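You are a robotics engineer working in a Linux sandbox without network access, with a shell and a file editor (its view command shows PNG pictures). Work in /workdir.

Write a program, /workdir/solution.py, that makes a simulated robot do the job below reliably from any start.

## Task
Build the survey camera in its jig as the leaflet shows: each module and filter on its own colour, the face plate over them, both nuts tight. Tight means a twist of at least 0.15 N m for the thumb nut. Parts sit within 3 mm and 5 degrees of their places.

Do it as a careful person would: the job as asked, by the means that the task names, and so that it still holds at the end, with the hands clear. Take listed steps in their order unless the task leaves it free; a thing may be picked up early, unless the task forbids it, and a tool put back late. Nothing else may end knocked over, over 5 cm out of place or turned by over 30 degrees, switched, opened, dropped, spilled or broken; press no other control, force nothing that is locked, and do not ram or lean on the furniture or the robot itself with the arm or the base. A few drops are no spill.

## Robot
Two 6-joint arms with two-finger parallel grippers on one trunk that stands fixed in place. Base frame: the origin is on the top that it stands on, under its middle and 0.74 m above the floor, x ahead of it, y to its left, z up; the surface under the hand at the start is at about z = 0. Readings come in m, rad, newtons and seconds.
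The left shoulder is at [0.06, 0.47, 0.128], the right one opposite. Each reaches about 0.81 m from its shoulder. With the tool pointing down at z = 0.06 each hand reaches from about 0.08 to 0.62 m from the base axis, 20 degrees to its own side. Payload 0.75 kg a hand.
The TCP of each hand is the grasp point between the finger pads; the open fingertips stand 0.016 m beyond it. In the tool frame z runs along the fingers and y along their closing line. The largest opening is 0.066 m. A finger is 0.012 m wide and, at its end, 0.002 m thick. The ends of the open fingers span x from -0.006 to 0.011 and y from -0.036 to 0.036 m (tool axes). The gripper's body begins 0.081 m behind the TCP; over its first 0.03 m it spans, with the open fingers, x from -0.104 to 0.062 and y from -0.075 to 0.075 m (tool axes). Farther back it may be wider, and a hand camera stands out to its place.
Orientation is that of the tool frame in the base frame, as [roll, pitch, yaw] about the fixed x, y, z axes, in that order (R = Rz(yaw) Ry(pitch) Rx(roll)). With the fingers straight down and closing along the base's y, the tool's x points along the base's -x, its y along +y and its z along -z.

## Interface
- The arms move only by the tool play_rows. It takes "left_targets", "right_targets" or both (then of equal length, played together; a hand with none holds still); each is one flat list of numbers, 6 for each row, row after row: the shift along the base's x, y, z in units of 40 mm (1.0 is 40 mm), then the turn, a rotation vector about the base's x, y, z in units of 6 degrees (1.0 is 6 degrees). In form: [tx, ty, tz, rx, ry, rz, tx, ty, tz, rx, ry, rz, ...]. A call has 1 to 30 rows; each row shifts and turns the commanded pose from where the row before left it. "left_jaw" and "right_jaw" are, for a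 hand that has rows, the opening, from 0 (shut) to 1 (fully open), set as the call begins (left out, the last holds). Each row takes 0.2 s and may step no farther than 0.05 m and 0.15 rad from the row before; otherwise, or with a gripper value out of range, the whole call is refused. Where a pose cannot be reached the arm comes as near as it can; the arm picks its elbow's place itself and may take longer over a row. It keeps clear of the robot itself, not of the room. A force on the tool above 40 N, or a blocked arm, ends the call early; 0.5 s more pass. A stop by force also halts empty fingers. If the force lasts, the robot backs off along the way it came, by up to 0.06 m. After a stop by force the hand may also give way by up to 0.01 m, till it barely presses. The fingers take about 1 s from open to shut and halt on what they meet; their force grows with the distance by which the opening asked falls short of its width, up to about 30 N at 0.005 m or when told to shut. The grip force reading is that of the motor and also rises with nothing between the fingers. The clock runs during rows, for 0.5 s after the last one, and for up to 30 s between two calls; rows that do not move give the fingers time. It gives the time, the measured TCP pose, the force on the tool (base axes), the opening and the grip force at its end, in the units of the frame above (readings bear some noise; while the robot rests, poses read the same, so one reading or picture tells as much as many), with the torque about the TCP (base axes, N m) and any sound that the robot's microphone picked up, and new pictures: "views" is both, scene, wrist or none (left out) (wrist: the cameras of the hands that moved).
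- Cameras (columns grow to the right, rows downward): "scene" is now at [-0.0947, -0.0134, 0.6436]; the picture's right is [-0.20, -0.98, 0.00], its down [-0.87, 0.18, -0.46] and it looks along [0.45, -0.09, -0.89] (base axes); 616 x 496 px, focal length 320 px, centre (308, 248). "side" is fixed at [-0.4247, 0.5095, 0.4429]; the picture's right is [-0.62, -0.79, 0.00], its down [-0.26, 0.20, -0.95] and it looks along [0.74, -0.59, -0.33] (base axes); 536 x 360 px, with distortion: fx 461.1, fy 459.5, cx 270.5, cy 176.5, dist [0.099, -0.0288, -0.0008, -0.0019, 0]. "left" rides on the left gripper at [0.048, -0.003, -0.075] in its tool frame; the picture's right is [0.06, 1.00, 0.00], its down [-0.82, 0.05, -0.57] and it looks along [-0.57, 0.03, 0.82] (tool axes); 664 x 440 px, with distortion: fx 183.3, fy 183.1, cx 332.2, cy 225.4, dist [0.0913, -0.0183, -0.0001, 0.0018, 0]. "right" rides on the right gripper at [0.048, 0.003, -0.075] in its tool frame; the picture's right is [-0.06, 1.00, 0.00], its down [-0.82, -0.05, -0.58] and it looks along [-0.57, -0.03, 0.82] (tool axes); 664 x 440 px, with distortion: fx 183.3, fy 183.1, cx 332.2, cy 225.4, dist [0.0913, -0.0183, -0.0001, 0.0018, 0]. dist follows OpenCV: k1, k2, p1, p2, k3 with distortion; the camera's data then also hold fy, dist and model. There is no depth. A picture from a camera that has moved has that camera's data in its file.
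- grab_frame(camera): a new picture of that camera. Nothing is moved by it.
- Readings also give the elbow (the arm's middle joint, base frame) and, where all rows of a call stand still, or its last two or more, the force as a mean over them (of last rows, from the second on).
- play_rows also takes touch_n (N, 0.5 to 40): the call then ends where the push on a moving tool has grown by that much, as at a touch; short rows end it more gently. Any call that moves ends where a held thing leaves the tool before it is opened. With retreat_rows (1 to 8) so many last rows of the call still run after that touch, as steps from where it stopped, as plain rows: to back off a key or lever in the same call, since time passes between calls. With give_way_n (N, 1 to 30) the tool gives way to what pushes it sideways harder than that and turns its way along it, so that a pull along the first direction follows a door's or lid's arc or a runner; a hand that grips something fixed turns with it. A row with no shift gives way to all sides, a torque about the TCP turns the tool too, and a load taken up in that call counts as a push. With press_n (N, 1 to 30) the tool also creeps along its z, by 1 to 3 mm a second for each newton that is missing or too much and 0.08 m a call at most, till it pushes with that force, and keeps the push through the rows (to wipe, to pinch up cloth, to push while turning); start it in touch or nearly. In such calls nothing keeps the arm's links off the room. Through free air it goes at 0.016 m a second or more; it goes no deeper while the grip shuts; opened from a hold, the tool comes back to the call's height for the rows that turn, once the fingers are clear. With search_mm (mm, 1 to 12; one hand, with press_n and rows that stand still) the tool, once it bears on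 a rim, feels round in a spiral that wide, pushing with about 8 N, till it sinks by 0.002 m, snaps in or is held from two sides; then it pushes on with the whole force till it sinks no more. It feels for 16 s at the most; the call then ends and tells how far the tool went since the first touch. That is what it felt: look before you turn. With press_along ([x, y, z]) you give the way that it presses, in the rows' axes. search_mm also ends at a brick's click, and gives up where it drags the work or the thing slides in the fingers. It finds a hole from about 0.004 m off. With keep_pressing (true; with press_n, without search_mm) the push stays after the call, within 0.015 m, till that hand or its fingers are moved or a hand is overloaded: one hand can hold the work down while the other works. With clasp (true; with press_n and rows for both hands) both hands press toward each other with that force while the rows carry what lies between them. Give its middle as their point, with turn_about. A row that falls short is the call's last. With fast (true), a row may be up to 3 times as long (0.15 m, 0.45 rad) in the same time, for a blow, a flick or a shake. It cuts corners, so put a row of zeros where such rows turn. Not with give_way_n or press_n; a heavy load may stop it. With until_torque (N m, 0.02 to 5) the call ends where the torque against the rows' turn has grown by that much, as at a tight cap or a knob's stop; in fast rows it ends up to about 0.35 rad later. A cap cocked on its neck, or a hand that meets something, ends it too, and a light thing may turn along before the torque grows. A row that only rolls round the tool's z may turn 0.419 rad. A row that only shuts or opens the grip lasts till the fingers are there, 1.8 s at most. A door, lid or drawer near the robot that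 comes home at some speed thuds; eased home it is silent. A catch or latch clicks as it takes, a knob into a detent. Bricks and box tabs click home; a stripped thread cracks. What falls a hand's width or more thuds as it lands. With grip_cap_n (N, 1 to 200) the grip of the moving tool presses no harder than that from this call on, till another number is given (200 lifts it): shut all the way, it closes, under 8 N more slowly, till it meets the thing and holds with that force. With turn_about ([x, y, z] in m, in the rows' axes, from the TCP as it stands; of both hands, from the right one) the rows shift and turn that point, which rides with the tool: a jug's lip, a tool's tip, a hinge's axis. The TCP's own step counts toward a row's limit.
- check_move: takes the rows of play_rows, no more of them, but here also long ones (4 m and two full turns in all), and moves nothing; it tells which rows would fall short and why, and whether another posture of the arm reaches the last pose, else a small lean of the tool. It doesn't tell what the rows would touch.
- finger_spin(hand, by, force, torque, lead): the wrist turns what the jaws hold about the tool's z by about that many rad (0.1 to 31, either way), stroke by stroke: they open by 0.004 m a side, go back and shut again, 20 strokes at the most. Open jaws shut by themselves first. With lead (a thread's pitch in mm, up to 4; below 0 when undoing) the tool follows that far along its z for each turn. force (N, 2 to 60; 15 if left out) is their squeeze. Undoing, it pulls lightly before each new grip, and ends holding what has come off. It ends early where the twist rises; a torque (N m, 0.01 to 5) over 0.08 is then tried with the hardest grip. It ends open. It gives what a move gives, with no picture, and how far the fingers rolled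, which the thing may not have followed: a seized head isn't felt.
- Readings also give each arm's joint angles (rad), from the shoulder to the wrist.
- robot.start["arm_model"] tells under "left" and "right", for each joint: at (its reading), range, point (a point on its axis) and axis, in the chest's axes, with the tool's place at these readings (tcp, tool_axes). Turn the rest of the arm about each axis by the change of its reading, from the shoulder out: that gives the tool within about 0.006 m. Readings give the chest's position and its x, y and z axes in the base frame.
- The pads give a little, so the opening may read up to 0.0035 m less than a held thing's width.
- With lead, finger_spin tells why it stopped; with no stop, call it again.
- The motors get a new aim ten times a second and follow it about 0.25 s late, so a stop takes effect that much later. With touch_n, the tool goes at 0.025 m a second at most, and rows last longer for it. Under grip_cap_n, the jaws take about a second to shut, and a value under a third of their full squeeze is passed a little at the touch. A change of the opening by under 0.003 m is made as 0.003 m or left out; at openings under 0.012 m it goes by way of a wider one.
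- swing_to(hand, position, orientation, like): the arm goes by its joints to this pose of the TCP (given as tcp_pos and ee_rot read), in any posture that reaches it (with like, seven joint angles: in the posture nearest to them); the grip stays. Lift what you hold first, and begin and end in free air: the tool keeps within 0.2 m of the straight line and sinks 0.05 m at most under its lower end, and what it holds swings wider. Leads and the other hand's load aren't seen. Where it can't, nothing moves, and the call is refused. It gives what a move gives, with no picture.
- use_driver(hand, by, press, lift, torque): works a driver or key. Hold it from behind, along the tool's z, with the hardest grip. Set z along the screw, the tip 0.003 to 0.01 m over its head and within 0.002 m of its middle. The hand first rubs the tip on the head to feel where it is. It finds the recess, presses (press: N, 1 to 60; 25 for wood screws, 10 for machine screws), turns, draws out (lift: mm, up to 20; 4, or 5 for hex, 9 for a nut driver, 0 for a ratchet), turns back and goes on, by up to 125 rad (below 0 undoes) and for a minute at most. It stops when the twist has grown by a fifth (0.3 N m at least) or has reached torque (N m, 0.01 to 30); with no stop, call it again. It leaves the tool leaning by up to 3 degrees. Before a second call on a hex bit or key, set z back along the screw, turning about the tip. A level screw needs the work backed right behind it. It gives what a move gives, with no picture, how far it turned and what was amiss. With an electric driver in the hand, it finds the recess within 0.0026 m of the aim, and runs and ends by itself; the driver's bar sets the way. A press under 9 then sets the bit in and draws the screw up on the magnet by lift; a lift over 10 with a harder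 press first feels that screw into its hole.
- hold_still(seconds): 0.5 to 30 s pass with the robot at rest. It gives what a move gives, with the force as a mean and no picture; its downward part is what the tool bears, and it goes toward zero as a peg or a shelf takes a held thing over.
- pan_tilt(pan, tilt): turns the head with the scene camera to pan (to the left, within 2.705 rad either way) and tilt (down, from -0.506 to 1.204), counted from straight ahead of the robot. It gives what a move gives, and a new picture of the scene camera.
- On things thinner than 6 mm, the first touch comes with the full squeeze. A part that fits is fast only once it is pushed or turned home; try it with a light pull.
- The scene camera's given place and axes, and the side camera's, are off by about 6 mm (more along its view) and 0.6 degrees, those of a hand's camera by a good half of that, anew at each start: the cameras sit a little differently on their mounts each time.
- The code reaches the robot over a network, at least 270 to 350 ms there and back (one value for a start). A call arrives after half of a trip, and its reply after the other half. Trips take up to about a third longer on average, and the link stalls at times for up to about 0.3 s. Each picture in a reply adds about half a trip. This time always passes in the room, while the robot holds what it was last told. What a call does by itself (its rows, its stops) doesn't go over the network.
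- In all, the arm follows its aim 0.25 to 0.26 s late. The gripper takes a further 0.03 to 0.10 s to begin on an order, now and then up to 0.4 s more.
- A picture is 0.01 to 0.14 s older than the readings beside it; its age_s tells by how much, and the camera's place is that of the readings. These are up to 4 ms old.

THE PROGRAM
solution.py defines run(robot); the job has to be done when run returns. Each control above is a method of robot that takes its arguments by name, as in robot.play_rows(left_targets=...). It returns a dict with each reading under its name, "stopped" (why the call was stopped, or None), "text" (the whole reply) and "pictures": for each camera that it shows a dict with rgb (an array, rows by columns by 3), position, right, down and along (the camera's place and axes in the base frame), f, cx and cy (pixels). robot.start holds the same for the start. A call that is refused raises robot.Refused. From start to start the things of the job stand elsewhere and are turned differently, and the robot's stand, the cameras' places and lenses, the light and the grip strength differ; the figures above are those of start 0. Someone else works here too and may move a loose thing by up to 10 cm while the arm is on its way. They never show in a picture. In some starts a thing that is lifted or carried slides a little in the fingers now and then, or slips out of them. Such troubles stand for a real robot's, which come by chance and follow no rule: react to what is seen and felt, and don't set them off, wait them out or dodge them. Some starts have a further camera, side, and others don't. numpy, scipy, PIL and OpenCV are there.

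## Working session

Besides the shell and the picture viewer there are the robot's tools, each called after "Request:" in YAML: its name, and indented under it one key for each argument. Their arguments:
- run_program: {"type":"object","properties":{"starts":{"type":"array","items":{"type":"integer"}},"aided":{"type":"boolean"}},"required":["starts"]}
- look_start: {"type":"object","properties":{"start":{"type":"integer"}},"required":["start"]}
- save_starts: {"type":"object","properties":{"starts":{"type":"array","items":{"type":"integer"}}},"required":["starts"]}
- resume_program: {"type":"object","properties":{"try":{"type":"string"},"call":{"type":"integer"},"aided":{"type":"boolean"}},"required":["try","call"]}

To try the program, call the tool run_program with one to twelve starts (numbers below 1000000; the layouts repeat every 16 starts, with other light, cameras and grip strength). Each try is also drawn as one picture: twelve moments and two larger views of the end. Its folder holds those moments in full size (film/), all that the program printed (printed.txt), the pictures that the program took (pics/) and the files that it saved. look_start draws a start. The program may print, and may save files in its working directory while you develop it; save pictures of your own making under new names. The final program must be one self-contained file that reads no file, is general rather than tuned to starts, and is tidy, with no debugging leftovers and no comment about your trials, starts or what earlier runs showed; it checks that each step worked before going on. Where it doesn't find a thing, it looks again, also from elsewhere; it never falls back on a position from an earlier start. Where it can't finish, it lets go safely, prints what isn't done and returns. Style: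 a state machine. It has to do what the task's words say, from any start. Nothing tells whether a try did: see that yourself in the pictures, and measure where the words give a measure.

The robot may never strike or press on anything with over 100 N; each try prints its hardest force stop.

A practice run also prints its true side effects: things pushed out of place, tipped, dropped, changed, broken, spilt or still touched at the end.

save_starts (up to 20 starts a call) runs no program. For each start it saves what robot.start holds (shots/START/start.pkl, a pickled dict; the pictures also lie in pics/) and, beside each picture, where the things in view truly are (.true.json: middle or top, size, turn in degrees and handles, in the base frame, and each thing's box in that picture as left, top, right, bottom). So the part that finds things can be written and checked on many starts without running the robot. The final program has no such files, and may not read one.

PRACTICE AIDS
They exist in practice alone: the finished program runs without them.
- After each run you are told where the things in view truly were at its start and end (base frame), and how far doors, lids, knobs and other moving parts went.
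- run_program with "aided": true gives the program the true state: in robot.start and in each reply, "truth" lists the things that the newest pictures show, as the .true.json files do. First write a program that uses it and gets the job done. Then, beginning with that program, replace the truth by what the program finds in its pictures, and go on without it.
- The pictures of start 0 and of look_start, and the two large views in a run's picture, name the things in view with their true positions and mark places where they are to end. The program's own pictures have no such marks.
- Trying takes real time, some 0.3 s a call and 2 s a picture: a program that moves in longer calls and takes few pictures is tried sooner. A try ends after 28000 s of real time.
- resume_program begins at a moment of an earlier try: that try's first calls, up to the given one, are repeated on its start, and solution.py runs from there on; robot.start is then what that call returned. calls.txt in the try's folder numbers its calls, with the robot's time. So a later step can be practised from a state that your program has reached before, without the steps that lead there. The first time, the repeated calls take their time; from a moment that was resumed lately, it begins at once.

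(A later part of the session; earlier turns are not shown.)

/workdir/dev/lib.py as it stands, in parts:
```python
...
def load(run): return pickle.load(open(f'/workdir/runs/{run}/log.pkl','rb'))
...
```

```bash
cd /workdir && sed -n 420,600p src/h_job.py; cat dev/trace.py; cat build.sh; ls runs/058_start161/pics | sed -n 150,244p | grep png | tr '\n' ' '
```

```text
        return self.give_up

    # states: building it in

    def seat(self):
        """Lines the part up over its seat, lowers it in and lets go."""
        arm, bench, part, kind = self.arm, self.bench, self.part, self.part.kind
        arm.line(self.over(kind.entry + (27 * MM if kind is FILTER else 12 * MM)))
        view = arm.look()
        if not self.sight_held(view):
            return self.put_down
        hidden = [(part.shape, arm.tool @ self.held)]
        self.sight_work(view, hidden)
        if kind is FILTER:
            module = bench.module_under(part)
            found = fit(view, module.shape, bench.housing @ module.place, [MM, MM, 0.3 * MM, 0.004, 0.004, 0.03],
                        bench.work(module) + hidden + [arm.fingers])
            if trusted(found):
                module.place.p[:2] = self.goal.p[:2] = (bench.housing.inv @ found.pose.p)[:2]
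            if 0 < found.share < 0.5 and not self.visits[self.go_back] or self.visits[self.seat] % 4 == 0:
                return self.go_back
        if not self.align(kind.entry + 4 * MM):
            return self.put_down
        if kind is FILTER:                       # pushed hard on the barrel's rim, it would tip and hook on
            arm.line(self.over(kind.entry - (3 + self.visits[self.seat]) * MM), gently=True)
            if not self.sight_load() or self.offset().p[2] > kind.entry - 1.5 * MM or self.offset().lean > 6 * DEG:
                return self.back_off
        depth = -2 * MM
        if kind is MODULE:
            depth = max(depth, bench.housing.p[2] + RIM + 2.5 * MM - (self.over(0) @ TIP)[2])
        for push in (0, 2.5 * MM):
            arm.line(self.over(depth - push), gently=True)
            self.sight_load()
            if self.offset().p[2] < kind.sunk and self.offset().lean < 12 * DEG:
                arm.grip(kind.release)
                self.held = None
                self.rise()
                return self.inspect
            if np.hypot(*self.offset().p[:2]) > 1.6 * MM or self.offset().lean > 4 * DEG:
                break
        return self.back_off

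    def back_off(self):
        """Lifts a part that did not go in, slowly and straight up, so that nothing comes along."""
        tipped = self.offset().lean > 10 * DEG
        self.arm.line(self.arm.tool.moved(Z * 20 * MM), gently=True)
        return self.put_down if tipped else self.seat

    def go_back(self):
        """Sets a filter aside and turns to its module, which may have left its seat."""
        module = self.bench.module_under(self.part)
        self.put_down()
        self.part, self.visits = module, module.visits
        module.pose, module.place = self.bench.housing @ module.place, None
        return self.examine

    def inspect(self):
        """Checks that the part sits at its seat."""
        bench, part, kind = self.bench, self.part, self.part.kind
        spread, reaches = ([MM] * 3 + [0.02] * 3, (2.5, 1.5, 1.5)) if kind is FILTER else ([2 * MM] * 3 + [0.06] * 3, CLOSE)
        for view in self.views_of_seat():
            seat = bench.housing @ self.goal
            found = fit(view, part.shape, seat, spread, bench.work() + [self.arm.fingers], reaches=reaches)
            off = seat.inv @ found.pose
            if trusted(found) and np.linalg.norm(off.p) < 3 * MM and off.lean < (2 if kind is PLATE else 5) * DEG:
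                if kind is PLATE:
                    bench.housing = found.pose @ self.goal.inv
                part.place = self.goal @ Pose.flat(*off.p[:2], 0, off.yaw) if kind is MODULE else self.goal
                return self.choose
        return self.search

    def start_thread(self):
        """Presses the nut on its stud and turns it till the thread draws it down; further attempts feel round that place."""
        arm, bench, failed = self.arm, self.bench, self.visits[self.start_thread] - 1
        arm.unwind()
        aside = turn(Z * failed * 135 * DEG) @ X * (1.5 * MM if failed else 0)
        stud = bench.seat(self.part, bench.housing @ self.goal.p)
        self.goal = Pose(stud.p + aside, bench.housing.R.T @ upright(arm.tool).R @ self.held.R)
        arm.line(self.over(14 * MM))
        if not self.sight_load() or not self.align(4 * MM):
            return self.put_down
        arm.press(max(self.offset().p[2], 0) + PRESS + 1.5 * MM)
        height, self.turned = arm.tool.p[2], arm.stroke
        arm.wind(arm.stroke, 0.15)
        self.turned -= arm.stroke
        if height - arm.tool.p[2] > 0.4 * LEAD * self.turned:
            return self.regrip
        arm.roll(self.turned + 0.12, 0.3)
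        self.turned = 0.0
        arm.line(arm.tool.moved(Z * 12 * MM))
        return self.start_thread

    def regrip(self):
        """Lets go of the nut on its stud and looks at it; unless it is tight, takes it again on the wrist's axis."""
        arm, bench = self.arm, self.bench
        arm.grip(NUT.opening)
        self.held = None
        arm.unwind()
        nut = self.sight_nut()
        if nut is None:
            return self.search
        around = Pose(bench.housing @ self.goal @ (nut.p * (0.5, 0.5, 1)) + Z * (5 * MM + TIP[2]), upright(arm.tool).R)
        if arm.tool.p[2] > around.p[2] + 15 * MM:
            arm.line(raised(around))
            arm.line(around)
            return self.regrip
        tight = max(self.pulls, default=0) > FULL_TWIST or sum(pull > ENOUGH_TWIST for pull in self.pulls) >= 3
        if tight and nut.p[2] < -3.2 * MM:
            self.part.place = self.goal.moved(Z * nut.p[2])
            self.rise()
            return self.choose
        arm.settle(around, MM, Z * 4 * MM, tries=3)
        arm.grip(0)
        if arm.width < NUT.width - 3 * MM:
            return self.regrip
        if self.turned < 2 * np.pi:
            arm.press(PRESS)
        return self.tighten if self.pulls else self.screw

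    def screw(self):
        """Turns the nut as far as the wrist goes; slowly, and feeling for it, where its seat may be near."""
        arm = self.arm
        while arm.stroke > 0.1:
            quick, before = QUICK_TURN - self.turned > 0.6, arm.stroke
            resisted = arm.wind(min(before, QUICK_TURN - self.turned if quick else 0.6), 0.35 if quick else 0.1)
            self.turned += before - arm.stroke
            if resisted or arm.twist > SEATED_TWIST:
                return self.tighten
        if self.turned > MOST_TURN:
            self.trouble = "a nut does not come to its seat"
            return self.give_up
        return self.regrip

    def tighten(self):
        """Pulls on in small steps, till the twist is well over what is asked or the fingers only slip."""
        arm, twists, peaks = self.arm, [0.0, 0.0], [0.0]
        while arm.stroke > 0 and arm.width > NUT.width - 1.2 * MM and peaks[-1] <= FULL_TWIST:
            arm.roll(-PULL_STEP, PULL_STEP)
            self.turned += PULL_STEP
            twists.append(arm.twist)
            peaks.append(max(peaks[-1], np.mean(twists[-3:])))
            if len(peaks) > 6 and peaks[-1] < SEATED_TWIST and not self.pulls:
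                return self.screw
            if len(peaks) > 20 or sum(peak > ASKED_TWIST for peak in peaks) > 10:
                break
        if peaks[-1] > SEATED_TWIST:
            self.pulls.append(peaks[-1])
        return self.regrip

    # states: ending

    def recover(self):
        """Gets clear after a move that ended early."""
        self.get_clear()
        if self.bench.home is None:
            return self.begin
        if self.part is None:
            return self.calibrate
        return self.regrip if self.turned else self.carry if self.held else self.search

    def finish(self):
        """Takes the hand clear of the finished camera."""
        self.park()
        print("The survey camera is built and both nuts are tight.")

    def give_up(self):
        """Lets go safely, gets clear and tells what is left."""
        print(f"Stopped: {self.trouble}. Not done:", ", ".join(map(str, self.bench.loose())))
        try:
            self.get_clear()
            if self.held:
                self.put_down()
            self.park()
        except self.mishaps as stop:
            print(f"The {self.arm.side} hand could not get clear: {stop}")


def run(robot):
    job = Job(robot)
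    job.run(job.begin)


# ---- development tracing (not part of the final program)
import pickle, inspect as _inspect, time as _time, traceback as _tb
np.set_printoptions(precision=3, suppress=True, linewidth=200)
LOG = []; JOB = [None]; PIC = {}
def say(*a): print(*a, file=open('say.txt', 'a'))
def r1(x, k=1000): return np.round(np.asarray(x)*k, 1)
def _tr(reply, part):
    if not part or not reply.get('truth'): return ''
    name = part.kind.name if part.kind in (PLATE, NUT) else str(part)
    return [(r1(t['centre']).astype(int).tolist(), t.get('yaw'), t.get('tilt')) for t in reply['truth'] if t['name'] == name]
def _pp(p): return None if p is None else (p.p.copy(), p.R.copy())
def _sc(others): return [([tuple(s) for s in sh], _pp(p)) for sh, p in others]
_fit, _slide, _play, _look, _settle = fit, slide_search, Arm.play, Arm.look, Arm.settle
def _name(shape): return 'fingers' if isinstance(shape, Edges) else ({4: 'filter', 6: 'module', 9: 'plate', 13: 'housing'}[len(shape)] if shape[0].paint != 'gold' else 'nut')+':'+shape[0].paint[:3]
def fit(view, shape, pose, spread, others=(), prior=None, **k):
    f = _fit(view, shape, pose, spread, others, prior, **k); who = _inspect.stack()[1].function
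    say(f'     fit {who} {_name(shape)} {f.share:.2f} {f.count} d', r1(pose.twist_to(f.pose)), 'at', r1(f.pose.p), 'lean', round(f.pose.lean/DEG, 1))
    if not isinstance(shape, Edges): LOG.append(dict(tag='fit', who=who, pic=PIC.get('n'), shape=[tuple(s) for s in shape], pose=_pp(pose), spread=spread, others=_sc(others), prior=_pp(prior), k=k, found=_pp(f.pose), share=f.share, count=f.count))
    return f
def slide_search(view, shape, pose, radius, *a, **k):
    p, s = _slide(view, shape, pose, radius, *a, **k); say(f'     slide {_name(shape)} {s:.2f}', r1(pose.twist_to(p))[[0, 1, 2, 5]]); return p, s
def play(self, aims, jaw=None, **o):
    try: _play(self, aims, jaw, **o)
    finally:
        r = self.reply; h = self.side; who = [f.function for f in _inspect.stack()[1:4]]
        if r['stopped'] or 'grip' in who or 'roll' in who or [x for x in r['text'].split('\n') if x and not x.startswith(('left_', 'right_', 'left joints', 'right joints', 'chest', 'head', 'time'))]:
            say(f"   {who[0]} t={r['time']} w={r[h+'_grip_width']*1000:.1f} g={r[h+'_grip_force']} tz={r[h+'_torque'][2]} q5={self.q[5]:.3f} lag5={(self.aim-self.q)[5]*1000:.0f}", r['stopped'] or '',
                [x for x in r['text'].split('\n') if not x.startswith(('left_', 'right_', 'left joints', 'right joints', 'chest', 'head', 'time', 'stopped')) and x] or '')
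def look(self):
    v = _look(self); r = self.reply; j = JOB[0]; PIC['n'] = PIC.get('n', -1)+1
    LOG.append(dict(tag='look', n=PIC['n'], call=CALLS[0], side=self.side, tool=_pp(self.tool), cam=_pp(v.pose), q=self.q.copy(), aim=self.aim.copy(), width=self.width, time=r['time'], truth=r.get('truth'), state=PIC.get('state'), part=str(j.part), held=_pp(j.held),
                    picture={k: x for k, x in r['pictures'][self.side].items() if k != 'rgb'}))
    say(f"   look#{PIC['n']} c{CALLS[0]} t={r['time']} w={self.width*1000:.1f} tool", r1(self.tool.p), 'truth', _tr(r, j.part)); return v
Arm.play, Arm.look = play, look
_offset = Job.offset
def offset(self):
    o = _offset(self)
    if PIC.get('said') != PIC['n']: say('     offset', r1(o.p), 'lean', round(o.lean/DEG, 1), 'held', r1(self.held.p))
    PIC['said'] = PIC['n']; return o
Job.offset = offset
def _wrap(name):
    f = getattr(Job, name)
    def g(self):
        PIC['state'] = name
        say(f'{name.upper()} {self.part} {self.arm.side} c{CALLS[0]} t={self.arm.reply["time"]} cpu={_time.process_time():.0f}', self.trouble); self.trouble = self.trouble if name == 'give_up' else ''
        LOG.append(dict(tag='state', name=name, call=CALLS[0], snap=_snap(self)))
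        if name == 'calibrate': LOG.append(dict(tag='bare', bare=self.bench.bare))
        if name in ('choose', 'give_up'): pickle.dump(LOG, open('log.pkl', 'wb'))
        return f(self)
    g.__name__ = name; setattr(Job, name, g)
def _snap(j):
    b = j.bench
    return dict(arms=[dict(aim=a.aim.copy(), q=a.q.copy(), errors=a.chain.errors.copy(), fs=a.friction.state.copy(), fp=a.friction.spread.copy(), mount=_pp(a.given_mount)) for a in j.arms], arm=j.arms.index(j.arm), part=j.part and b.parts.index(j.part), held=_pp(j.held), goal=_pp(j.goal), turned=j.turned, pulls=list(j.pulls),
                home=_pp(b.home), housing=_pp(b.housing), frames=b.frames, leaflet=_pp(b.leaflet), parts=[(_pp(p.pose), p.rough, _pp(p.place)) for p in b.parts])
for _n, _f in list(vars(Job).items()):
    if _n in 'begin survey calibrate choose approach search grasp carry put_down seat inspect feel_stud start_thread regrip screw tighten recover finish give_up examine retrieve back_off go_back'.split(): _wrap(_n)
_wind = Arm.wind
def wind(self, angle, step):
    z = self.tool.p[2]; r = _wind(self, angle, step)
    if PIC['state'] == 'start_thread': say(f"     chunk {(self.tool.p[2] - z)*1000:.2f} {self.twist}")
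    return r
Arm.wind = wind
_hpose, _hloc, _rescue = Hunt.pose, Hunt.locate, Bench.rescue
def hpose(self, centre):
    p = _hpose(self, centre)
    say('     hunt', None if p is None else (r1(p @ (Z*self.points[:, 2].max()/2)), 'lean', round(p.lean/DEG), 'clear', r1(clearance(p @ self.points, self.supports)), np.round(self.merit(p))))
    LOG.append(dict(tag='hunt', pics=list(range(PIC['n']-len(self.surveys)+1, PIC['n']+1)), part=str(JOB[0].part), known=_sc(self.known), centre=centre, found=_pp(p))); return p
def hloc(self, near, radius):
    c, v = _hloc(self, near, radius); say('     locate', r1(near), r1(c), round(v, 2))
    LOG.append(dict(tag='locate', pics=list(range(PIC['n']-len(self.surveys)+1, PIC['n']+1)), part=str(JOB[0].part), known=_sc(self.known), near=near, centre=c)); return c, v
def rescue(self, part, opening):
    p = _rescue(self, part, opening); say('     rescue', round(p.cost, 1), p.arm and (p.arm.side, r1(p.tool.p), 'tilt', round(np.arccos(-p.tool.R[2, 2])/DEG), 'to axis', round(np.arccos(-p.tool.R[:, 2] @ part.pose.R[:, 2])/DEG))); return p
Hunt.pose, Hunt.locate, Bench.rescue = hpose, hloc, rescue
CALLS = [0]
class _Robot:
    def __init__(self, r): self.r = r; self.start = r.start; self.Refused = r.Refused
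    def __getattr__(self, n):
        def call(**k):
            out = getattr(self.r, n)(**k); CALLS[0] += 1
            if n == 'pan_tilt': LOG.append(dict(tag='scene', call=CALLS[0], truth=out.get('truth'), picture={k: x for k, x in out['pictures']['scene'].items() if k != 'rgb'}))
            return out
        return call
def run(robot):
    try:
        JOB[0] = Job(_Robot(robot)); LOG.append(dict(tag='start', start={k: v for k, v in robot.start.items() if k != 'pictures'})); JOB[0].run(JOB[0].begin)
    except Exception: say(_tb.format_exc()); raise
    finally:
        if JOB[0]: print('visits to trouble states:', dict(Counter(e['name'] for e in LOG if e['tag'] == 'state' and e['name'] in ('search', 'put_down', 'recover', 'retrieve', 'back_off', 'go_back'))))
        pickle.dump(LOG, open('log.pkl', 'wb'))
#!/bin/bash
cd /workdir
if [ "$1" = final ]; then cat src/[a-z]_*.py > solution.py; else cat src/[a-z]_*.py dev/trace.py $1 > solution.py; fi
python -m pyflakes solution.py 2>/dev/null; python -c "import ast;ast.parse(open('solution.py').read())"; wc -l solution.py
262_left.png 266_left.png 269_left.png 271_left.png 274_left.png 276_left.png 279_left.png 287_left.png 291_left.png 296_left.png 300_left.png 302_left.png 304_left.png 307_left.png 311_right.png 314_right.png 320_right.png 323_right.png 328_right.png 330_right.png 333_right.png 336_left.png 340_left.png 345_left.png 349_left.png 353_left.png 358_left.png 366_left.png 371_left.png 375_left.png 379_left.png 383_left.png 388_left.png 392_left.png 398_left.png 403_left.png 408_left.png 414_left.png 417_left.png 421_left.png 426_left.png 430_left.png 436_left.png 443_left.png 446_left.png 450_left.png 457_left.png 460_left.png 
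```

```bash
cd /workdir && cat src/f_arm.py
```

```text
# ----------------------------------------------------------------------------- the arms

JOINTS = [0, 1, 3, 4, 5, 6]          # the readings list a seventh, fixed joint
DOWN = np.diag([-1.0, 1.0, -1.0])
OPENING = 66 * MM
TIP = np.array([3.6, 0, 16]) * MM    # middle of the fingertips' end in the tool frame
PLAY = np.array([2, 18, 4, 1.5, 2.2, 2]) * 1e-3      # half of each joint's friction band, rad
WOUND = 2.85                         # a stroke of the wrist goes from this roll to its opposite
ENCODER = 0.5e-3                     # noise of a joint reading, rad
# Expected size of an arm's errors: joint zeros, sag per metre of lever, its stand, its camera's mount.
ERROR_SIZES = np.r_[[0.04] * 6, [0.025] * 6, [0.012, 0.012, 0.004, 0.005, 0.005, 0.01], [0.004] * 3, [0.007] * 3]


class Halted(Exception):
    """A move could not be made, or ended early."""


def twist_map(lever):
    """Carries a twist about one point over to a point that lies lever away from it."""
    matrix = np.eye(6)
    matrix[:3, 3:] = np.cross(np.eye(3), lever).T
    return matrix


def finger_edges(view, opening):
    """The outline of the two fingertips, in the tool frame, as the hand's camera sees it."""
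    points, normals = [], []
    for side in (-1, 1):
        front = np.array([8.65 * MM, side * opening / 2, TIP[2]])
        back = np.array([-1.45 * MM, side * opening / 2, TIP[2]])
        outer, inner = np.array([0.19, side * 0.485, -1]), np.array([-0.354, side * 0.099, -1])
        lines = ((0.8 * front + 0.2 * back, 0.2 * front + 0.8 * back, -side),
                 (front + side * MM * Y + outer * 3 * MM, front + side * MM * Y + outer * 22 * MM, side),
                 (back + inner * 2 * MM, back + inner * 25 * MM, -side))
        for a, b, sign in lines:
            along = unit(view.pixel(b) - view.pixel(a))
            points.append(np.linspace(a, b, 14))
            normals.append(np.tile(sign * np.array([along[1], -along[0]]), (14, 1)))
    count = 14 * len(points)
    return Edges(np.vstack(points), np.vstack(normals), np.full(count, "black"), np.full(count, ""))


class Chain:
    """The joints of one arm, and its errors as far as they are known."""

    def __init__(self, start, side):
        model = start["arm_model"][side]
        chest = Pose(start["chest position"], square_up(np.array(start["chest axes"]).T))
        self.rest = np.array(model["at"])[JOINTS]
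        self.limits = np.array(model["range"])[JOINTS]
        self.points = chest @ np.array(model["point"])[JOINTS]
        self.axes = unit(np.array(model["axis"])[JOINTS] @ chest.R.T)
        self.tool = chest @ Pose(model["tcp"], square_up(np.array(model["tool_axes"]).T))
        self.shoulder = self.points[1]
        self.errors = np.zeros(len(ERROR_SIZES))

    def nominal(self, q):
        """Tool pose and Jacobian as the robot itself reckons them."""
        link, points, axes = Pose(), [], []
        for point, axis, angle in zip(self.points, self.axes, q - self.rest):
            points.append(link @ point)
            axes.append(link.R @ axis)
            R = turn(axis * angle)
            link = link @ Pose(point - R @ point, R)
        tool = link @ self.tool
        return tool, np.vstack([np.cross(axes, tool.p - np.array(points)).T, np.array(axes).T])

    def actual(self, q):
        """Tool pose and Jacobian with the errors taken in."""
        lever = -self.nominal(q)[1][2]
        tool, jacobian = self.nominal(q + self.errors[:6] + self.errors[6:12] * lever)
        stand = Pose(self.shoulder).nudged(self.errors[12:18]) @ Pose(-self.shoulder)
        return stand @ tool, jacobian

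    @staticmethod
    def solve(forward, target, q):
        """Joint angles that bring forward to target, or None."""
        q = np.array(q, float)
        for _ in range(30):
            tool, jacobian = forward(q)
            miss = tool.twist_to(target)
            if np.abs(miss).max() < 2e-5:
                return q
            change = np.linalg.solve(jacobian.T @ jacobian + 1e-6 * np.eye(6), jacobian.T @ miss)
            q += change * min(1.0, 0.5 / np.abs(change).max())
        return None

    def reach(self, target):
        """Joint angles, elbow up and well inside their ranges, for a true tool pose; or None."""
        wrist = target.p - 0.2 * target.R[:, 2] - self.shoulder
        share = np.linalg.norm(wrist) / 0.606
        if not 0.27 < share < 0.99:
            return None
        heading = np.arctan2(wrist[1], wrist[0])
        bend = 2 * np.arccos(share)
        rise = np.arctan2(wrist[2], np.hypot(*wrist[:2]))
        q = np.array([heading * np.sign(self.axes[0, 2]), 1.37 - rise - bend / 2, bend + 0.2, 0, 1.3, 0])
        guess, jacobian = self.actual(q)
        q[5] = wrap(guess.yaw - target.yaw) * -np.sign(jacobian[5, 5])
        q = self.solve(self.actual, target, q)
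        if q is None:
            return None
        q[5] = wrap(q[5])
        return q if self.allows(q, 0.12) else None

    def allows(self, q, margin):
        inside = np.all(q > self.limits[:, 0] + margin) and np.all(q < self.limits[:, 1] - margin)
        return inside and q[2] > 0.36 + margin and q[4] > 0.18 + margin and abs(q[3]) < 1.42 - margin

    def glide(self, q, target):
        """Joint path along a straight line to target, rolling the way that the wrist allows; or None."""
        end = self.reach(target)
        if end is None:
            return None
        start, jacobian = self.actual(q)
        spin = np.sign(jacobian[5, [0, 5]]) @ (end - q)[[0, 5]]
        rest = turn_of(turn(-Z * spin) @ target.R @ start.R.T)
        spin += rest[2]
        rest = turn_of(turn(-Z * spin) @ target.R @ start.R.T)
        count = int(max(np.linalg.norm(target.p - start.p) / 0.03, (abs(spin) + np.linalg.norm(rest)) / 0.115)) + 1
        path = []
        for share in np.arange(1, count + 1) / count:
            pose = Pose(start.p + (target.p - start.p) * share, turn(Z * spin * share) @ turn(rest * share) @ start.R)
            last, q = q, self.solve(self.actual, pose, q)
            if q is None or not self.allows(q, 0.02) or np.abs(q - last).max() > 0.5:
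                return None
            path.append(q)
        return path


class Friction:
    """How far each joint trails its command: a steady sag, plus or minus the play of its friction."""

    def __init__(self):
        self.state = np.c_[np.zeros(6), PLAY]
        self.spread = np.array([np.diag([8e-3, 0.3 * play]) ** 2 for play in PLAY])

    def lag(self, way):
        return self.state[:, 0] + way * self.state[:, 1]

    def learn(self, way, went, lag):
        self.spread[:, 0, 0] += min(6e-3, 0.3e-3 + 0.02 * np.linalg.norm(went[:5])) ** 2
        self.spread[:, 1, 1] += (0.03 * PLAY) ** 2
        surprise = lag - self.lag(way)
        for j in np.flatnonzero((way * went > 1.5e-3) | (way * surprise > 0)):
            slope = np.array([1, way[j]])
            noise = min(5e-3, 1e-3 + 0.015 * abs(went[j]))
            gain = self.spread[j] @ slope / (slope @ self.spread[j] @ slope + noise ** 2)
            self.state[j] += gain * surprise[j]
            self.spread[j] -= np.outer(gain, slope @ self.spread[j])
        self.state = np.c_[np.clip(self.state[:, 0], -0.06, 0.06), np.clip(self.state[:, 1], 0.2 * PLAY, 2.5 * PLAY)]


class Arm:
    """One arm: its readings, its camera, and moves that allow for the friction of its joints."""

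    def __init__(self, robot, side):
        self.robot, self.side = robot, side
        self.chain = Chain(robot.start, side)
        self.read(robot.start)
        self.aim = self.q.copy()                 # the joints' command
        self.friction = Friction()
        self.sense = np.sign(self.chain.nominal(self.q)[1][5, 5])      # the wrists mirror each other
        given = View(robot.start["pictures"].get(side) or robot.grab_frame(camera=side)["pictures"][side])
        self.given_mount = self.chain.nominal(self.q)[0].inv @ given.pose
        self.sightings = []                      # (joints, camera pose, information) from the housing
        self.finger_fit = None

    # readings and calibration

    def read(self, reply):
        self.reply = reply
        q = np.array(reply[self.side + "_joint angles"])[JOINTS]
        told = Pose(reply[self.side + "_tcp_pos"], Rotation.from_euler("xyz", reply[self.side + "_ee_rot"]).as_matrix())
        tool, jacobian = self.chain.nominal(q)
        weight = np.array([3.0] * 3 + [1.0] * 3)
        scaled = jacobian * weight[:, None]
        self.q = q + np.linalg.solve(scaled.T @ scaled + 0.3 * np.eye(6), scaled.T @ (weight * tool.twist_to(told)))
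        self.width = reply[self.side + "_grip_width"]
        self.twist = reply[self.side + "_torque"][2]

    @property
    def tool(self):
        return self.chain.actual(self.q)[0]

    @property
    def stroke(self):
        """How far the wrist can still turn clockwise."""
        return WOUND + self.sense * self.aim[5]

    @property
    def mount(self):
        return self.given_mount.nudged(self.chain.errors[18:])

    @property
    def fingers(self):
        return finger_shape(self.width), self.tool

    def look(self):
        self.play([self.aim], views="wrist")
        return View(self.reply["pictures"][self.side], self.tool @ self.mount)

    def sight_fingers(self, pictures):
        """Finds where the camera sits on the hand from pictures of the open fingers."""
        view = View(self.reply["pictures"][self.side], self.mount)
        view.rgb = np.median(pictures, 0).astype(np.float32)
        edges = finger_edges(view, self.width)
        start = slide_search(view, edges, Pose(), 10 * MM, stride=MM)[0]
        found = fit(view, edges, start, [0.005] * 3 + [0.01] * 3, prior=Pose(), reaches=(6, 4, 3, 2, 1.5))
        if found.share > 0.6:
            carry = np.linalg.inv(twist_map(view.pose.p - found.pose.p))
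            self.finger_fit = (found.pose.inv @ view.pose, carry.T @ found.information @ carry)
        return found.share > 0.6

    def sight_housing(self, view, found, housing):
        """Takes a fit of the housing as a measurement of the camera's pose."""
        camera = housing @ found.pose.inv @ view.pose
        carry = np.linalg.inv(twist_map(view.pose.p - found.pose.p))
        self.sightings.append((self.q.copy(), camera, carry.T @ found.information @ carry))
        self.calibrate()

    def calibrate(self):
        chain = self.chain
        for _ in range(3):
            normal = np.diag(ERROR_SIZES ** -2.0)
            pull = -normal @ chain.errors
            for q, seen, information in self.sightings:
                tool, jacobian = chain.actual(q)
                camera = tool @ self.mount
                joints = twist_map(camera.p - tool.p) @ jacobian
                slopes = np.hstack([joints, joints * -jacobian[2], twist_map(camera.p - chain.shoulder),
                                    np.kron(np.eye(2), tool.R)])
                scatter = joints @ joints.T * (1.5 * ENCODER) ** 2 + np.diag([0.1 * MM] * 3 + [1e-3] * 3) ** 2
                weight = information @ np.linalg.inv(np.eye(6) + scatter @ information)
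                normal += slopes.T @ weight @ slopes
                pull += slopes.T @ weight @ camera.twist_to(seen)
            if self.finger_fit:
                seen, information = self.finger_fit
                normal[18:, 18:] += information
                pull[18:] += information @ self.mount.twist_to(seen)
            chain.errors = chain.errors + np.linalg.solve(normal, pull)

    # moves

    def play(self, aims, jaw=None, **options):
        """Runs the joints' command through a list of aims, one row each."""
        poses = [self.chain.nominal(q)[0] for q in [self.aim, *aims]]
        scale = np.array([0.04] * 3 + [6 * DEG] * 3)
        rows = [a.twist_to(b) / scale for a, b in zip(poses, poses[1:])]
        if jaw is not None:
            options[self.side + "_jaw"] = float(np.clip(jaw / OPENING, 0, 1))
        for first in range(0, len(rows), 30):
            options[self.side + "_targets"] = np.ravel(rows[first:first + 30]).tolist()
            self.read(self.robot.play_rows(**options))
            if self.reply["stopped"]:
                self.aim = self.q + self.friction.lag(0)
                raise Halted(self.reply["stopped"])
            self.aim = np.array(aims[first:first + 30][-1])

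    def grip(self, jaw):
        self.play([self.aim] * 2, jaw)

    def roll(self, angle, step, **options):
        """Turns the last joint alone, counter-clockwise as seen from above."""
        count = max(1, int(np.ceil(abs(angle) / step - 1e-6)))
        self.play([self.aim + np.eye(6)[5] * self.sense * angle * (k + 1) / count for k in range(count)], **options)

    def unwind(self, step=0.4):
        self.roll(2 * WOUND - self.stroke, step)

    def wind(self, angle, step):
        """Turns what the fingers hold clockwise; True if the twist rose and ended the turn."""
        try:
            self.roll(-angle, step, until_torque=0.1)
        except Halted as stop:
            if "torque" not in str(stop):
                raise
            return True
        return False

    def anchor(self):
        """Makes the robot's command and the aim kept here agree again."""
        pose = self.chain.nominal(self.aim)[0]
        self.read(self.robot.swing_to(hand=self.side, position=pose.p.tolist(), like=np.insert(self.q, 2, 0).tolist(),
                                      orientation=Rotation.from_matrix(pose.R).as_euler("xyz").tolist()))

    def follow(self, path, jaw=None, learn=True):
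        """Leads the joints along a path of wanted readings, each pulled through its friction band."""
        before, aims, last = self.q.copy(), [], self.aim
        way = np.zeros(6)
        for a, b in zip([before, *path], path):
            way = np.where(np.abs(b - a) > 0.4e-3, np.sign(b - a), way)
            goal = b + self.friction.lag(way)
            step = self.chain.nominal(last)[0].twist_to(self.chain.nominal(goal)[0])
            count = int(np.ceil(max(np.linalg.norm(step[:3]) / 0.035, np.linalg.norm(step[3:]) / 0.13, 1e-6)))
            aims += [last + (goal - last) * (k + 1) / count for k in range(count)]
            last = goal
        self.play(aims + [last] * 3 + [path[-1] + self.friction.lag(0)], jaw)
        if np.abs(self.q - path[-1]).max() > 0.07:
            self.aim = self.q + self.friction.lag(0)
            raise Halted("the arm fell short")
        if learn:
            self.friction.learn(way, self.q - before, last - self.q)

    def line(self, target, jaw=None, gently=False):
        """A straight move of the tool to a true pose; a gentle one is slow and may end in touch."""
        start, path, q = self.tool, [], self.q
        twist = start.twist_to(target)
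        count = int(np.ceil(max(np.linalg.norm(twist[:3]) / (0.003 if gently else 0.02), np.linalg.norm(twist[3:]) / 0.12, 1e-6)))
        for k in range(count):
            q = Chain.solve(self.chain.actual, start.nudged(twist * (k + 1) / count), q)
            if q is None:
                raise Halted("out of reach")
            path.append(q)
        self.follow(path, jaw, learn=not gently)

    def press(self, depth):
        """Lowers the tool by the shoulder alone, which pushes straight down on what it meets."""
        step = -np.eye(6)[1] * depth / self.chain.actual(self.q)[1][2, 1]
        self.follow([self.q + step * share for share in np.linspace(0, 1, int(depth / (3 * MM)) + 2)[1:]], learn=False)

    def settle(self, target, tolerance, point=TIP, tries=4):
        """Corrects the tool until a point that rides with it is at its place."""
        for _ in range(tries):
            tool = self.tool
            miss = target @ point - tool @ point
            if max(np.hypot(*miss[:2]), abs(miss[2]) / 2, np.linalg.norm(tool.twist_to(target)[3:]) * 0.04) < tolerance:
                return
            self.line(target)
```

```bash
cd /workdir && cat dev/mont.py | head -30; python dev/mont.py runs/058_start161/pics 336_left 340_left 345_left 349_left 353_left 358_left 366_left 371_left 375_left 379_left 383_left 388_left -c 3 -s 0.8 -o view/a.png; python - <<'E'
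import json
for n in ['345','349','353','358','366','371','375','379','383','388','392']:
    try:
        j=json.load(open(f'/workdir/runs/058_start161/pics/{n}_left.json')); print(n, j.get('position'), j.get('time'), j.get('age_s'))
    except Exception as e: print(n, e)
E
ls runs/058_start161/pics | tail -5; sed -n 270,286p runs/058_start161/calls.txt
```

```text
import sys, cv2, numpy as np
def mont(files, out, cols=2, crop=None, scale=1, label=True):
    ims=[]
    for f in files:
        im=cv2.imread(f) if isinstance(f,str) else f
        if crop: im=im[crop[1]:crop[3],crop[0]:crop[2]]
        if scale!=1: im=cv2.resize(im,None,fx=scale,fy=scale,interpolation=cv2.INTER_CUBIC if scale>1 else cv2.INTER_AREA)
        im=im.copy()
        if label and isinstance(f,str): cv2.putText(im,f.split('/')[-1][:-4],(4,16),0,0.55,(0,255,255),1)
        ims.append(im)
    h=max(i.shape[0] for i in ims); w=max(i.shape[1] for i in ims)
    ims=[cv2.copyMakeBorder(i,0,h-i.shape[0],0,w-i.shape[1],0) for i in ims]
    while len(ims)%cols: ims.append(np.zeros_like(ims[0]))
    cv2.imwrite(out,np.vstack([np.hstack(ims[i:i+cols]) for i in range(0,len(ims),cols)]))
if __name__=='__main__':
    import argparse
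    a=argparse.ArgumentParser(); a.add_argument('dir'); a.add_argument('names',nargs='+'); a.add_argument('-c',type=int,default=2); a.add_argument('-s',type=float,default=1); a.add_argument('-r',default=None); a.add_argument('-o',default='view/a.png')
    a=a.parse_args()
    import glob
    fs=[f for n in a.names for f in sorted(glob.glob(f'{a.dir}/{n}*.png'))]
    mont(fs,a.o,a.c,[int(x) for x in a.r.split(',')] if a.r else None,a.s)
345 [0.0487, 0.0655, 0.1869] None 0.026
349 [0.2953, 0.0031, 0.162] None 0.05
353 [0.2978, 0.0009, 0.1537] None 0.051
358 [0.2961, 0.0009, 0.1532] None 0.032
366 [0.2982, 0.0043, 0.1562] None 0.052
371 [0.2983, 0.0029, 0.154] None 0.03
375 [0.2933, 0.0017, 0.168] None 0.031
379 [0.183, -0.0623, 0.1349] None 0.031
383 [0.185, -0.051, 0.1567] None 0.032
388 [0.2116, 0.0227, 0.1336] None 0.028
392 [0.2133, 0.0226, 0.1697] None 0.03
450_left.png
457_left.json
457_left.png
460_left.json
460_left.png
270 589.1 s play_rows
271 591.0 s play_rows
272 592.8 s play_rows
273 595.5 s play_rows
274 596.5 s play_rows
275 603.2 s play_rows
276 605.1 s play_rows
277 606.2 s play_rows
278 608.9 s play_rows
279 610.7 s play_rows
280 612.6 s play_rows
281 613.6 s play_rows
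282 617.2 s play_rows
283 618.4 s play_rows
284 620.2 s play_rows
285 622.5 s play_rows
286 623.6 s play_rows
```

View /workdir/view/a.png

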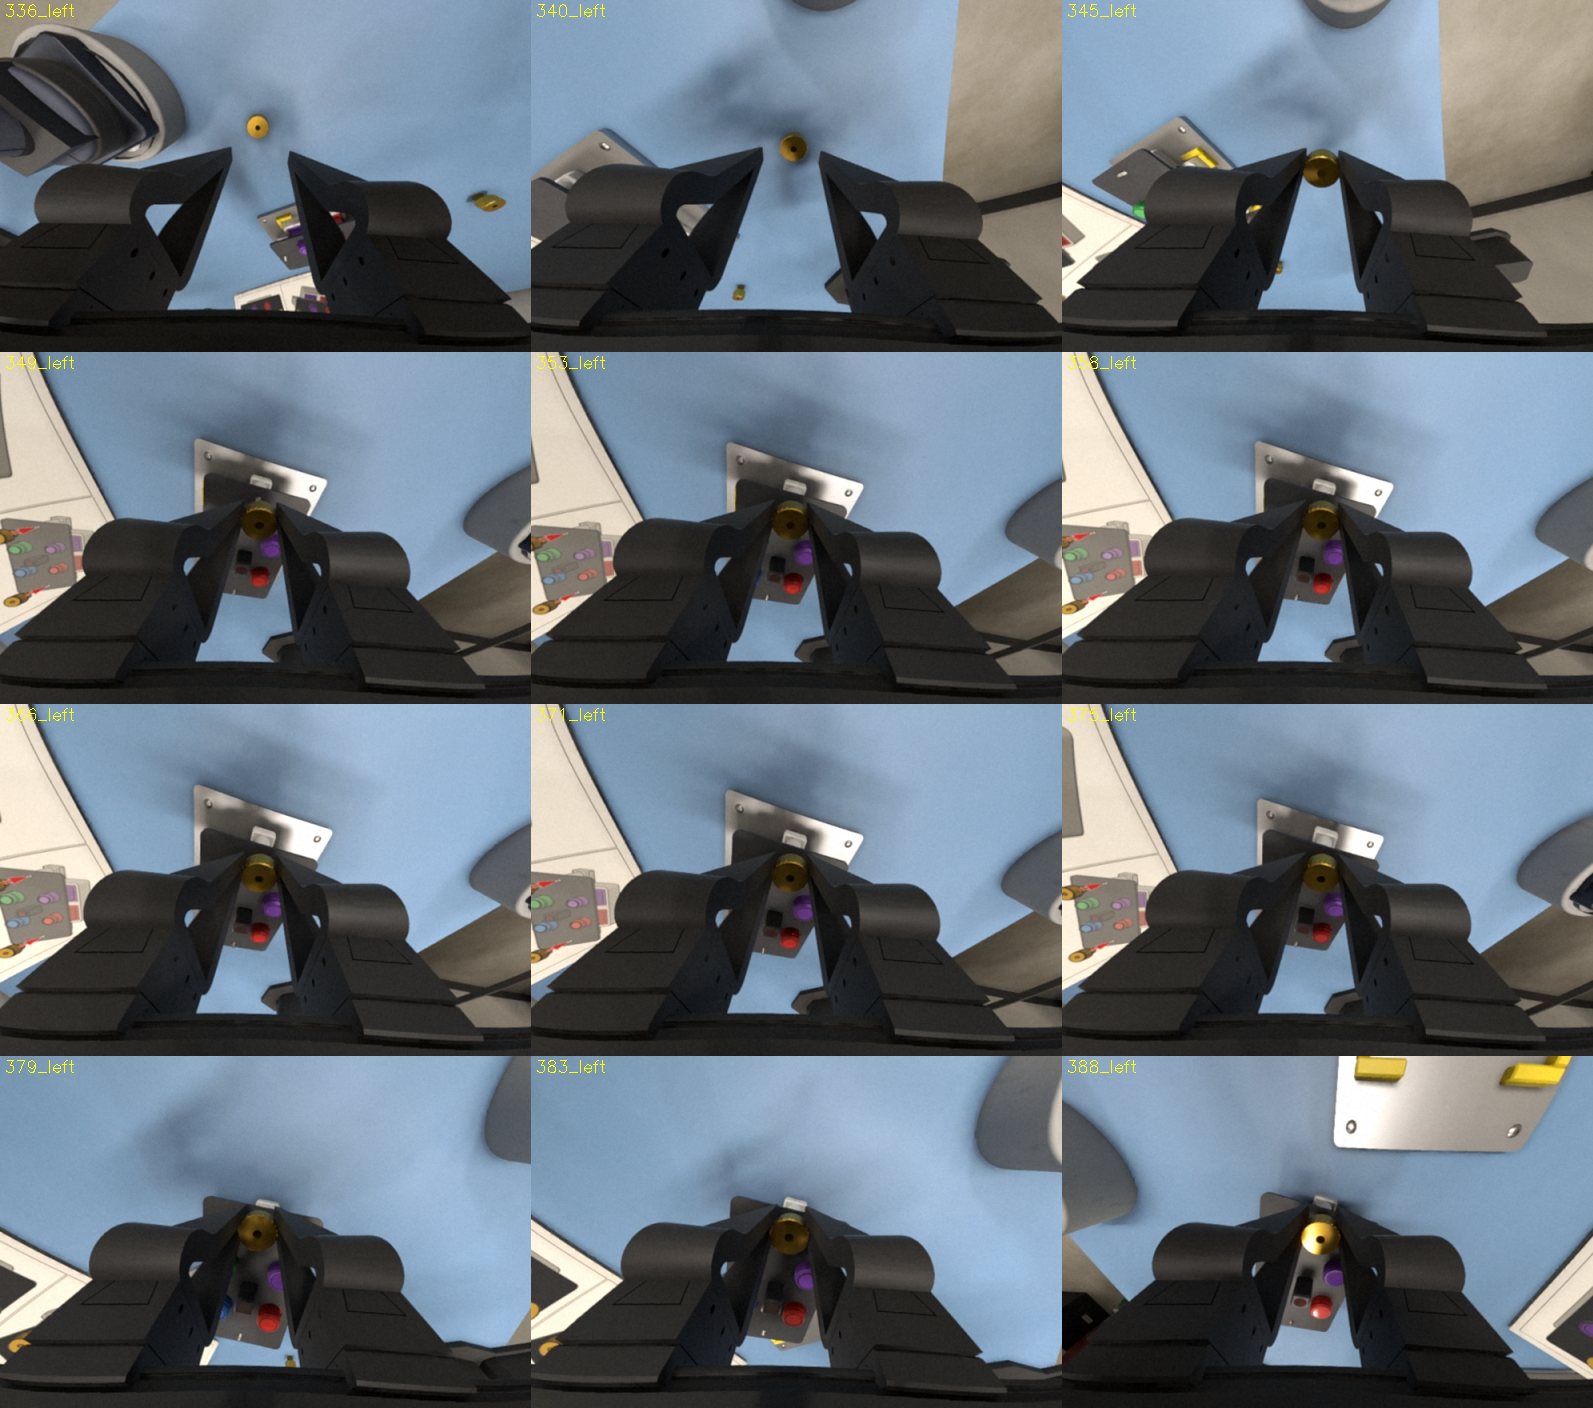

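```bash
cd /workdir && cp solution.py dev/solution_058_final.py && cat dev/revive.py; cat dev/x_stud_err.py; cat dev/thr.py; cat > solution.py <<'E'
import numpy as np
def run(robot):
    s = robot.start
    print({k: v for k, v in s.items() if k.startswith('left') or k in ('time', 'stopped')})
    print(s['text'][-600:])
    r = robot.grab_frame(camera='left')
    r2 = robot.grab_frame(camera='scene')
    for q in (r, r2):
        for t in q.get('truth') or []:
            if t['name'] in ('thumb nut', 'face plate', 'camera housing'): print(t)
E
```

```text
"""python dev/revive.py RUN CALL [extra.py]  -> solution.py that goes on from that state's snapshot"""
import sys,glob,pickle,base64,subprocess,zlib
d=glob.glob(f'/workdir/runs/{sys.argv[1]}*')[0]; L=pickle.load(open(d+'/log.pkl','rb')); call=int(sys.argv[2])
e=[e for e in L if e['tag']=='state' and e['call']==call][-1]
start=[x for x in L if x['tag']=='start'][0]['start']; start={k:v for k,v in start.items() if k not in('truth','text')}
bare=[x['bare'] for x in L if x['tag']=='bare']
blob=base64.b64encode(zlib.compress(pickle.dumps((start,e['snap'],e['name'],bare[-1] if bare else None)))).decode()
src=f'''
import base64, zlib
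def revive(robot):
    start, s, name, bare = pickle.loads(zlib.decompress(base64.b64decode("{blob}")))
    r = _Robot(robot); now = robot.start; CALLS[0] = {call}
    pic = dict(rgb=np.zeros((2, 2, 3)), f=1, cx=0, cy=0, right=X, down=Y, along=Z, position=(0, 0, 0))
    r.start = dict(start, pictures=dict(left=pic, right=pic)); j = JOB[0] = Job(r); b = j.bench
    LOG.append(dict(tag='start', start=start))
    P = lambda x: None if x is None else Pose(*x)
    for a, t in zip(j.arms, s['arms']):
        a.aim, a.chain.errors, a.friction.state, a.friction.spread, a.given_mount = t['aim'], t['errors'], t['fs'], t['fp'], P(t['mount']); a.read(now)
    j.arm = j.arms[s['arm']]; j.part = None if s['part'] is None else b.parts[s['part']]; j.held, j.goal = P(s['held']), P(s['goal'])
    j.turned = s.get('turned', 0); j.pulls = s.get('pulls', [])
    b.home, b.housing, b.frames, b.leaflet = P(s['home']), P(s['housing']), s['frames'], P(s['leaflet'])
    b.bare = within_work(GROUND) & (GROUND[..., 0] < .48) if bare is None else bare
    for p, (pose, rough, place) in zip(b.parts, s['parts']): p.pose, p.rough, p.place = P(pose), rough, P(place)
    return j, getattr(j, name)
def go_on(j, state): j.run(state)
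def run(robot):
    try: go_on(*revive(robot))
    except Exception: say(_tb.format_exc()); raise
    finally: pickle.dump(LOG, open('log.pkl', 'wb'))
'''
if len(sys.argv)>3: src+=open(sys.argv[3]).read()
open('/tmp/extra.py','w').write(src); subprocess.run(['/workdir/build.sh','/tmp/extra.py']); print(e['name'])

_choose = Job.choose
def choose(self):
    loose = self.bench.loose
    self.bench.loose = lambda kind=None: [p for p in loose(kind) if p.kind in (PLATE, NUT)]
    try: return _choose(self)
    finally: del self.bench.loose
Job.choose = choose

import random
_seat, _WRONG = Bench.seat, {}
def _wrong_seat(self, part, near=-Y):
    s = _seat(self, part, near)
    if part.kind is NUT:
        a = _WRONG.setdefault(np.sign(s.p[1]), random.random() * 2 * np.pi)
        s = s.moved(2.2 * MM * np.array([np.cos(a), np.sin(a), 0]))
    return s
Bench.seat = _wrong_seat
import re,glob,sys
for d in sorted(sum((glob.glob(f'/workdir/runs/{p}*') for p in sys.argv[1:]),[])):
    print(d.split('/')[-1])
    T=open(d+'/say.txt').read().split('\n')
    state=last=None; tr=None; first=False; out=''
    for l in T:
        m=re.match(r'^([A-Z_]+) ',l)
        if m:
            last,state=state,m.group(1); first=state=='REGRIP' and last=='START_THREAD'
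            if last=='START_THREAD' and state!='REGRIP': print('  ',out,'->',state); out=''
            if state=='START_THREAD': out=re.search(r' (c\d+) ',l).group(1); n=0
        if 'look#' in l:
            tool=[float(x) for x in re.search(r'tool \[([^\]]*)\]',l).group(1).split()]
            t=sorted(eval(l.split('truth')[1].strip() or '[]'),key=lambda t:(t[0][0]-tool[0])**2+(t[0][1]-tool[1])**2)
            tr=(t[0][0],t[0][2]) if t else ([0,0,0],0)
            if first: print('  ',out,'released',str(tr).replace(' ','')); first=False; out=''
        if ' chunk ' in l:
            out+=f" {tr[0][:2] if not n else ''} {l.split()[1]}({tr[0][2]},{tr[1]})"; n+=1
```

Request:
resume_program:
  try: "058_start161"
  call: 310
  aided: true

```text
start 161: the program ran to its end; ended at 686 s after 2 calls; force stops 0; side effects: survey nut2 is still touched; picture: runs/059_start161/film.png
truly, at the start (base frame, m): blue camera module middle [0.282, 0.289, 0.02], turned -112.0 degrees; blue lens filter middle [0.182, -0.06, 0.009], turned -144.0 degrees; green camera module middle [0.436, 0.458, 0.02], turned 170.0 degrees; green lens filter middle [0.342, -0.006, 0.009], turned 97.0 degrees; red camera module middle [0.286, 0.539, 0.02], turned 32.0 degrees; red lens filter middle [0.387, 0.077, 0.009], turned 31.0 degrees; purple camera module middle [0.443, 0.302, 0.02], turned -71.0 degrees; purple lens filter middle [0.28, -0.009, 0.009], turned -164.0 degrees; face plate middle [0.186, -0.289, 0.013], turned -124.0 degrees; thumb nut middle [0.33, 0.357, 0.011], turned -5.0 degrees; thumb nut middle [0.075, 0.11, 0.011], turned 58.0 degrees; tablet computer middle [0.663, -0.4, 0.004], turned -86.0 degrees; camera housing middle [0.288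, 0.12, 0.032], turned -90.0 degrees; power bank middle [0.663, -0.72, 0.008], turned -94.0 degrees; torch middle [0.663, 0.64, 0.022], turned -94.0 degrees
truly, at the end (base frame, m): blue camera module middle [0.313, 0.144, 0.036], turned -1.0 degrees; blue lens filter middle [0.313, 0.144, 0.052], turned 45.0 degrees; green camera module middle [0.313, 0.094, 0.036], turned 90.0 degrees; green lens filter middle [0.313, 0.094, 0.052], turned 157.0 degrees; red camera module middle [0.263, 0.145, 0.036], turned 0.0 degrees; red lens filter middle [0.264, 0.144, 0.052], turned 31.0 degrees; purple camera module middle [0.263, 0.095, 0.036], turned 89.0 degrees; purple lens filter middle [0.263, 0.095, 0.052], turned 136.0 degrees; face plate middle [0.288, 0.119, 0.059], turned 90.0 degrees; thumb nut middle [0.33, 0.357, 0.011], turned -5.0 degrees; thumb nut middle [0.288, 0.051, 0.065], turned 97.0 degrees; camera housing middle [0.288, 0.119, 0.032], turned -90.0 degrees; leaflet middle [0.56, 0.027, 0.133], turned -82.0 degrees; tablet computer middle [0.663, -0.4, 0.004], turned -86.0 degrees
{'stopped': None, 'time': 684.4, 'left_tcp_pos': [0.2862, 0.0465, 0.0733], 'left_ee_rot': [-3.128, -0.005, -1.388], 'left_wrist_force': [-4.2, 8.4, -1.5], 'left_torque': [-0.17, -0.14, 0.03], 'left_grip_width': 0.0225, 'left_grip_force': 28.4, 'left_joint angles': [1.086, 0.485, 0.0, 1.4, -0.012, 1.246, 2.841], 'left_elbow': [0.1501, 0.2999, 0.366], "left joints allow a turn about the tool's z of": [5.76, -0.175]}
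8.4
left_joint angles: [1.086, 0.485, 0.0, 1.4, -0.012, 1.246, 2.841]
left_elbow: [0.1501, 0.2999, 0.366]
right_tcp_pos: [0.3029, -0.4618, 0.2296]
right_ee_rot: [3.075, 0.042, -3.096]
right_wrist_force: [0.3, -0.2, 0.4]
right_torque: [0.0, 0.0, -0.03]
right_grip_width: 0.0239
right_grip_force: 0.0
right_joint angles: [-0.024, -0.41, 0.0, 1.976, 0.07, 1.539, -0.072]
right_elbow: [-0.005, -0.468, 0.4269]
left joints allow a turn about the tool's z of: [5.76, -0.175]
chest position: [0.0001, 0.0001, 0.1281]
chest axes: [[1.0, 0.0, 0.0], [0.0, 1.0, 0.0], [0.0, 0.0, 1.0]]
head pan, tilt: [0.0, 1.1]
{'name': 'face plate', 'centre': [0.288, 0.119, 0.059], 'size': [0.156, 0.092, 0.025], 'yaw': 90.0, 'tilt': 0, 'foot_top_z': [0.046, 0.071]}
{'name': 'thumb nut', 'centre': [0.33, 0.357, 0.011], 'size': [0.024, 0.024, 0.022], 'yaw': -5.0, 'tilt': 0, 'foot_top_z': [0.0, 0.022]}
{'name': 'thumb nut', 'centre': [0.288, 0.051, 0.065], 'size': [0.024, 0.024, 0.022], 'yaw': 97.0, 'tilt': 0, 'foot_top_z': [0.054, 0.076]}
{'name': 'camera housing', 'centre': [0.288, 0.119, 0.032], 'size': [0.154, 0.1, 0.047], 'yaw': -90.0, 'tilt': 0, 'foot_top_z': [0.008, 0.055]}
{'name': 'face plate', 'centre': [0.288, 0.119, 0.059], 'size': [0.156, 0.092, 0.025], 'yaw': 90.0, 'tilt': 0, 'foot_top_z': [0.046, 0.071]}
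{'name': 'thumb nut', 'centre': [0.33, 0.357, 0.011], 'size': [0.024, 0.024, 0.022], 'yaw': -5.0, 'tilt': 0, 'foot_top_z': [0.0, 0.022]}
{'name': 'thumb nut', 'centre': [0.288, 0.051, 0.065], 'size': [0.024, 0.024, 0.022], 'yaw': 97.0, 'tilt': 0, 'foot_top_z': [0.054, 0.076]}
{'name': 'camera housing', 'centre': [0.288, 0.119, 0.032], 'size': [0.154, 0.1, 0.047], 'yaw': -90.0, 'tilt': 0, 'foot_top_z': [0.008, 0.055]}
```

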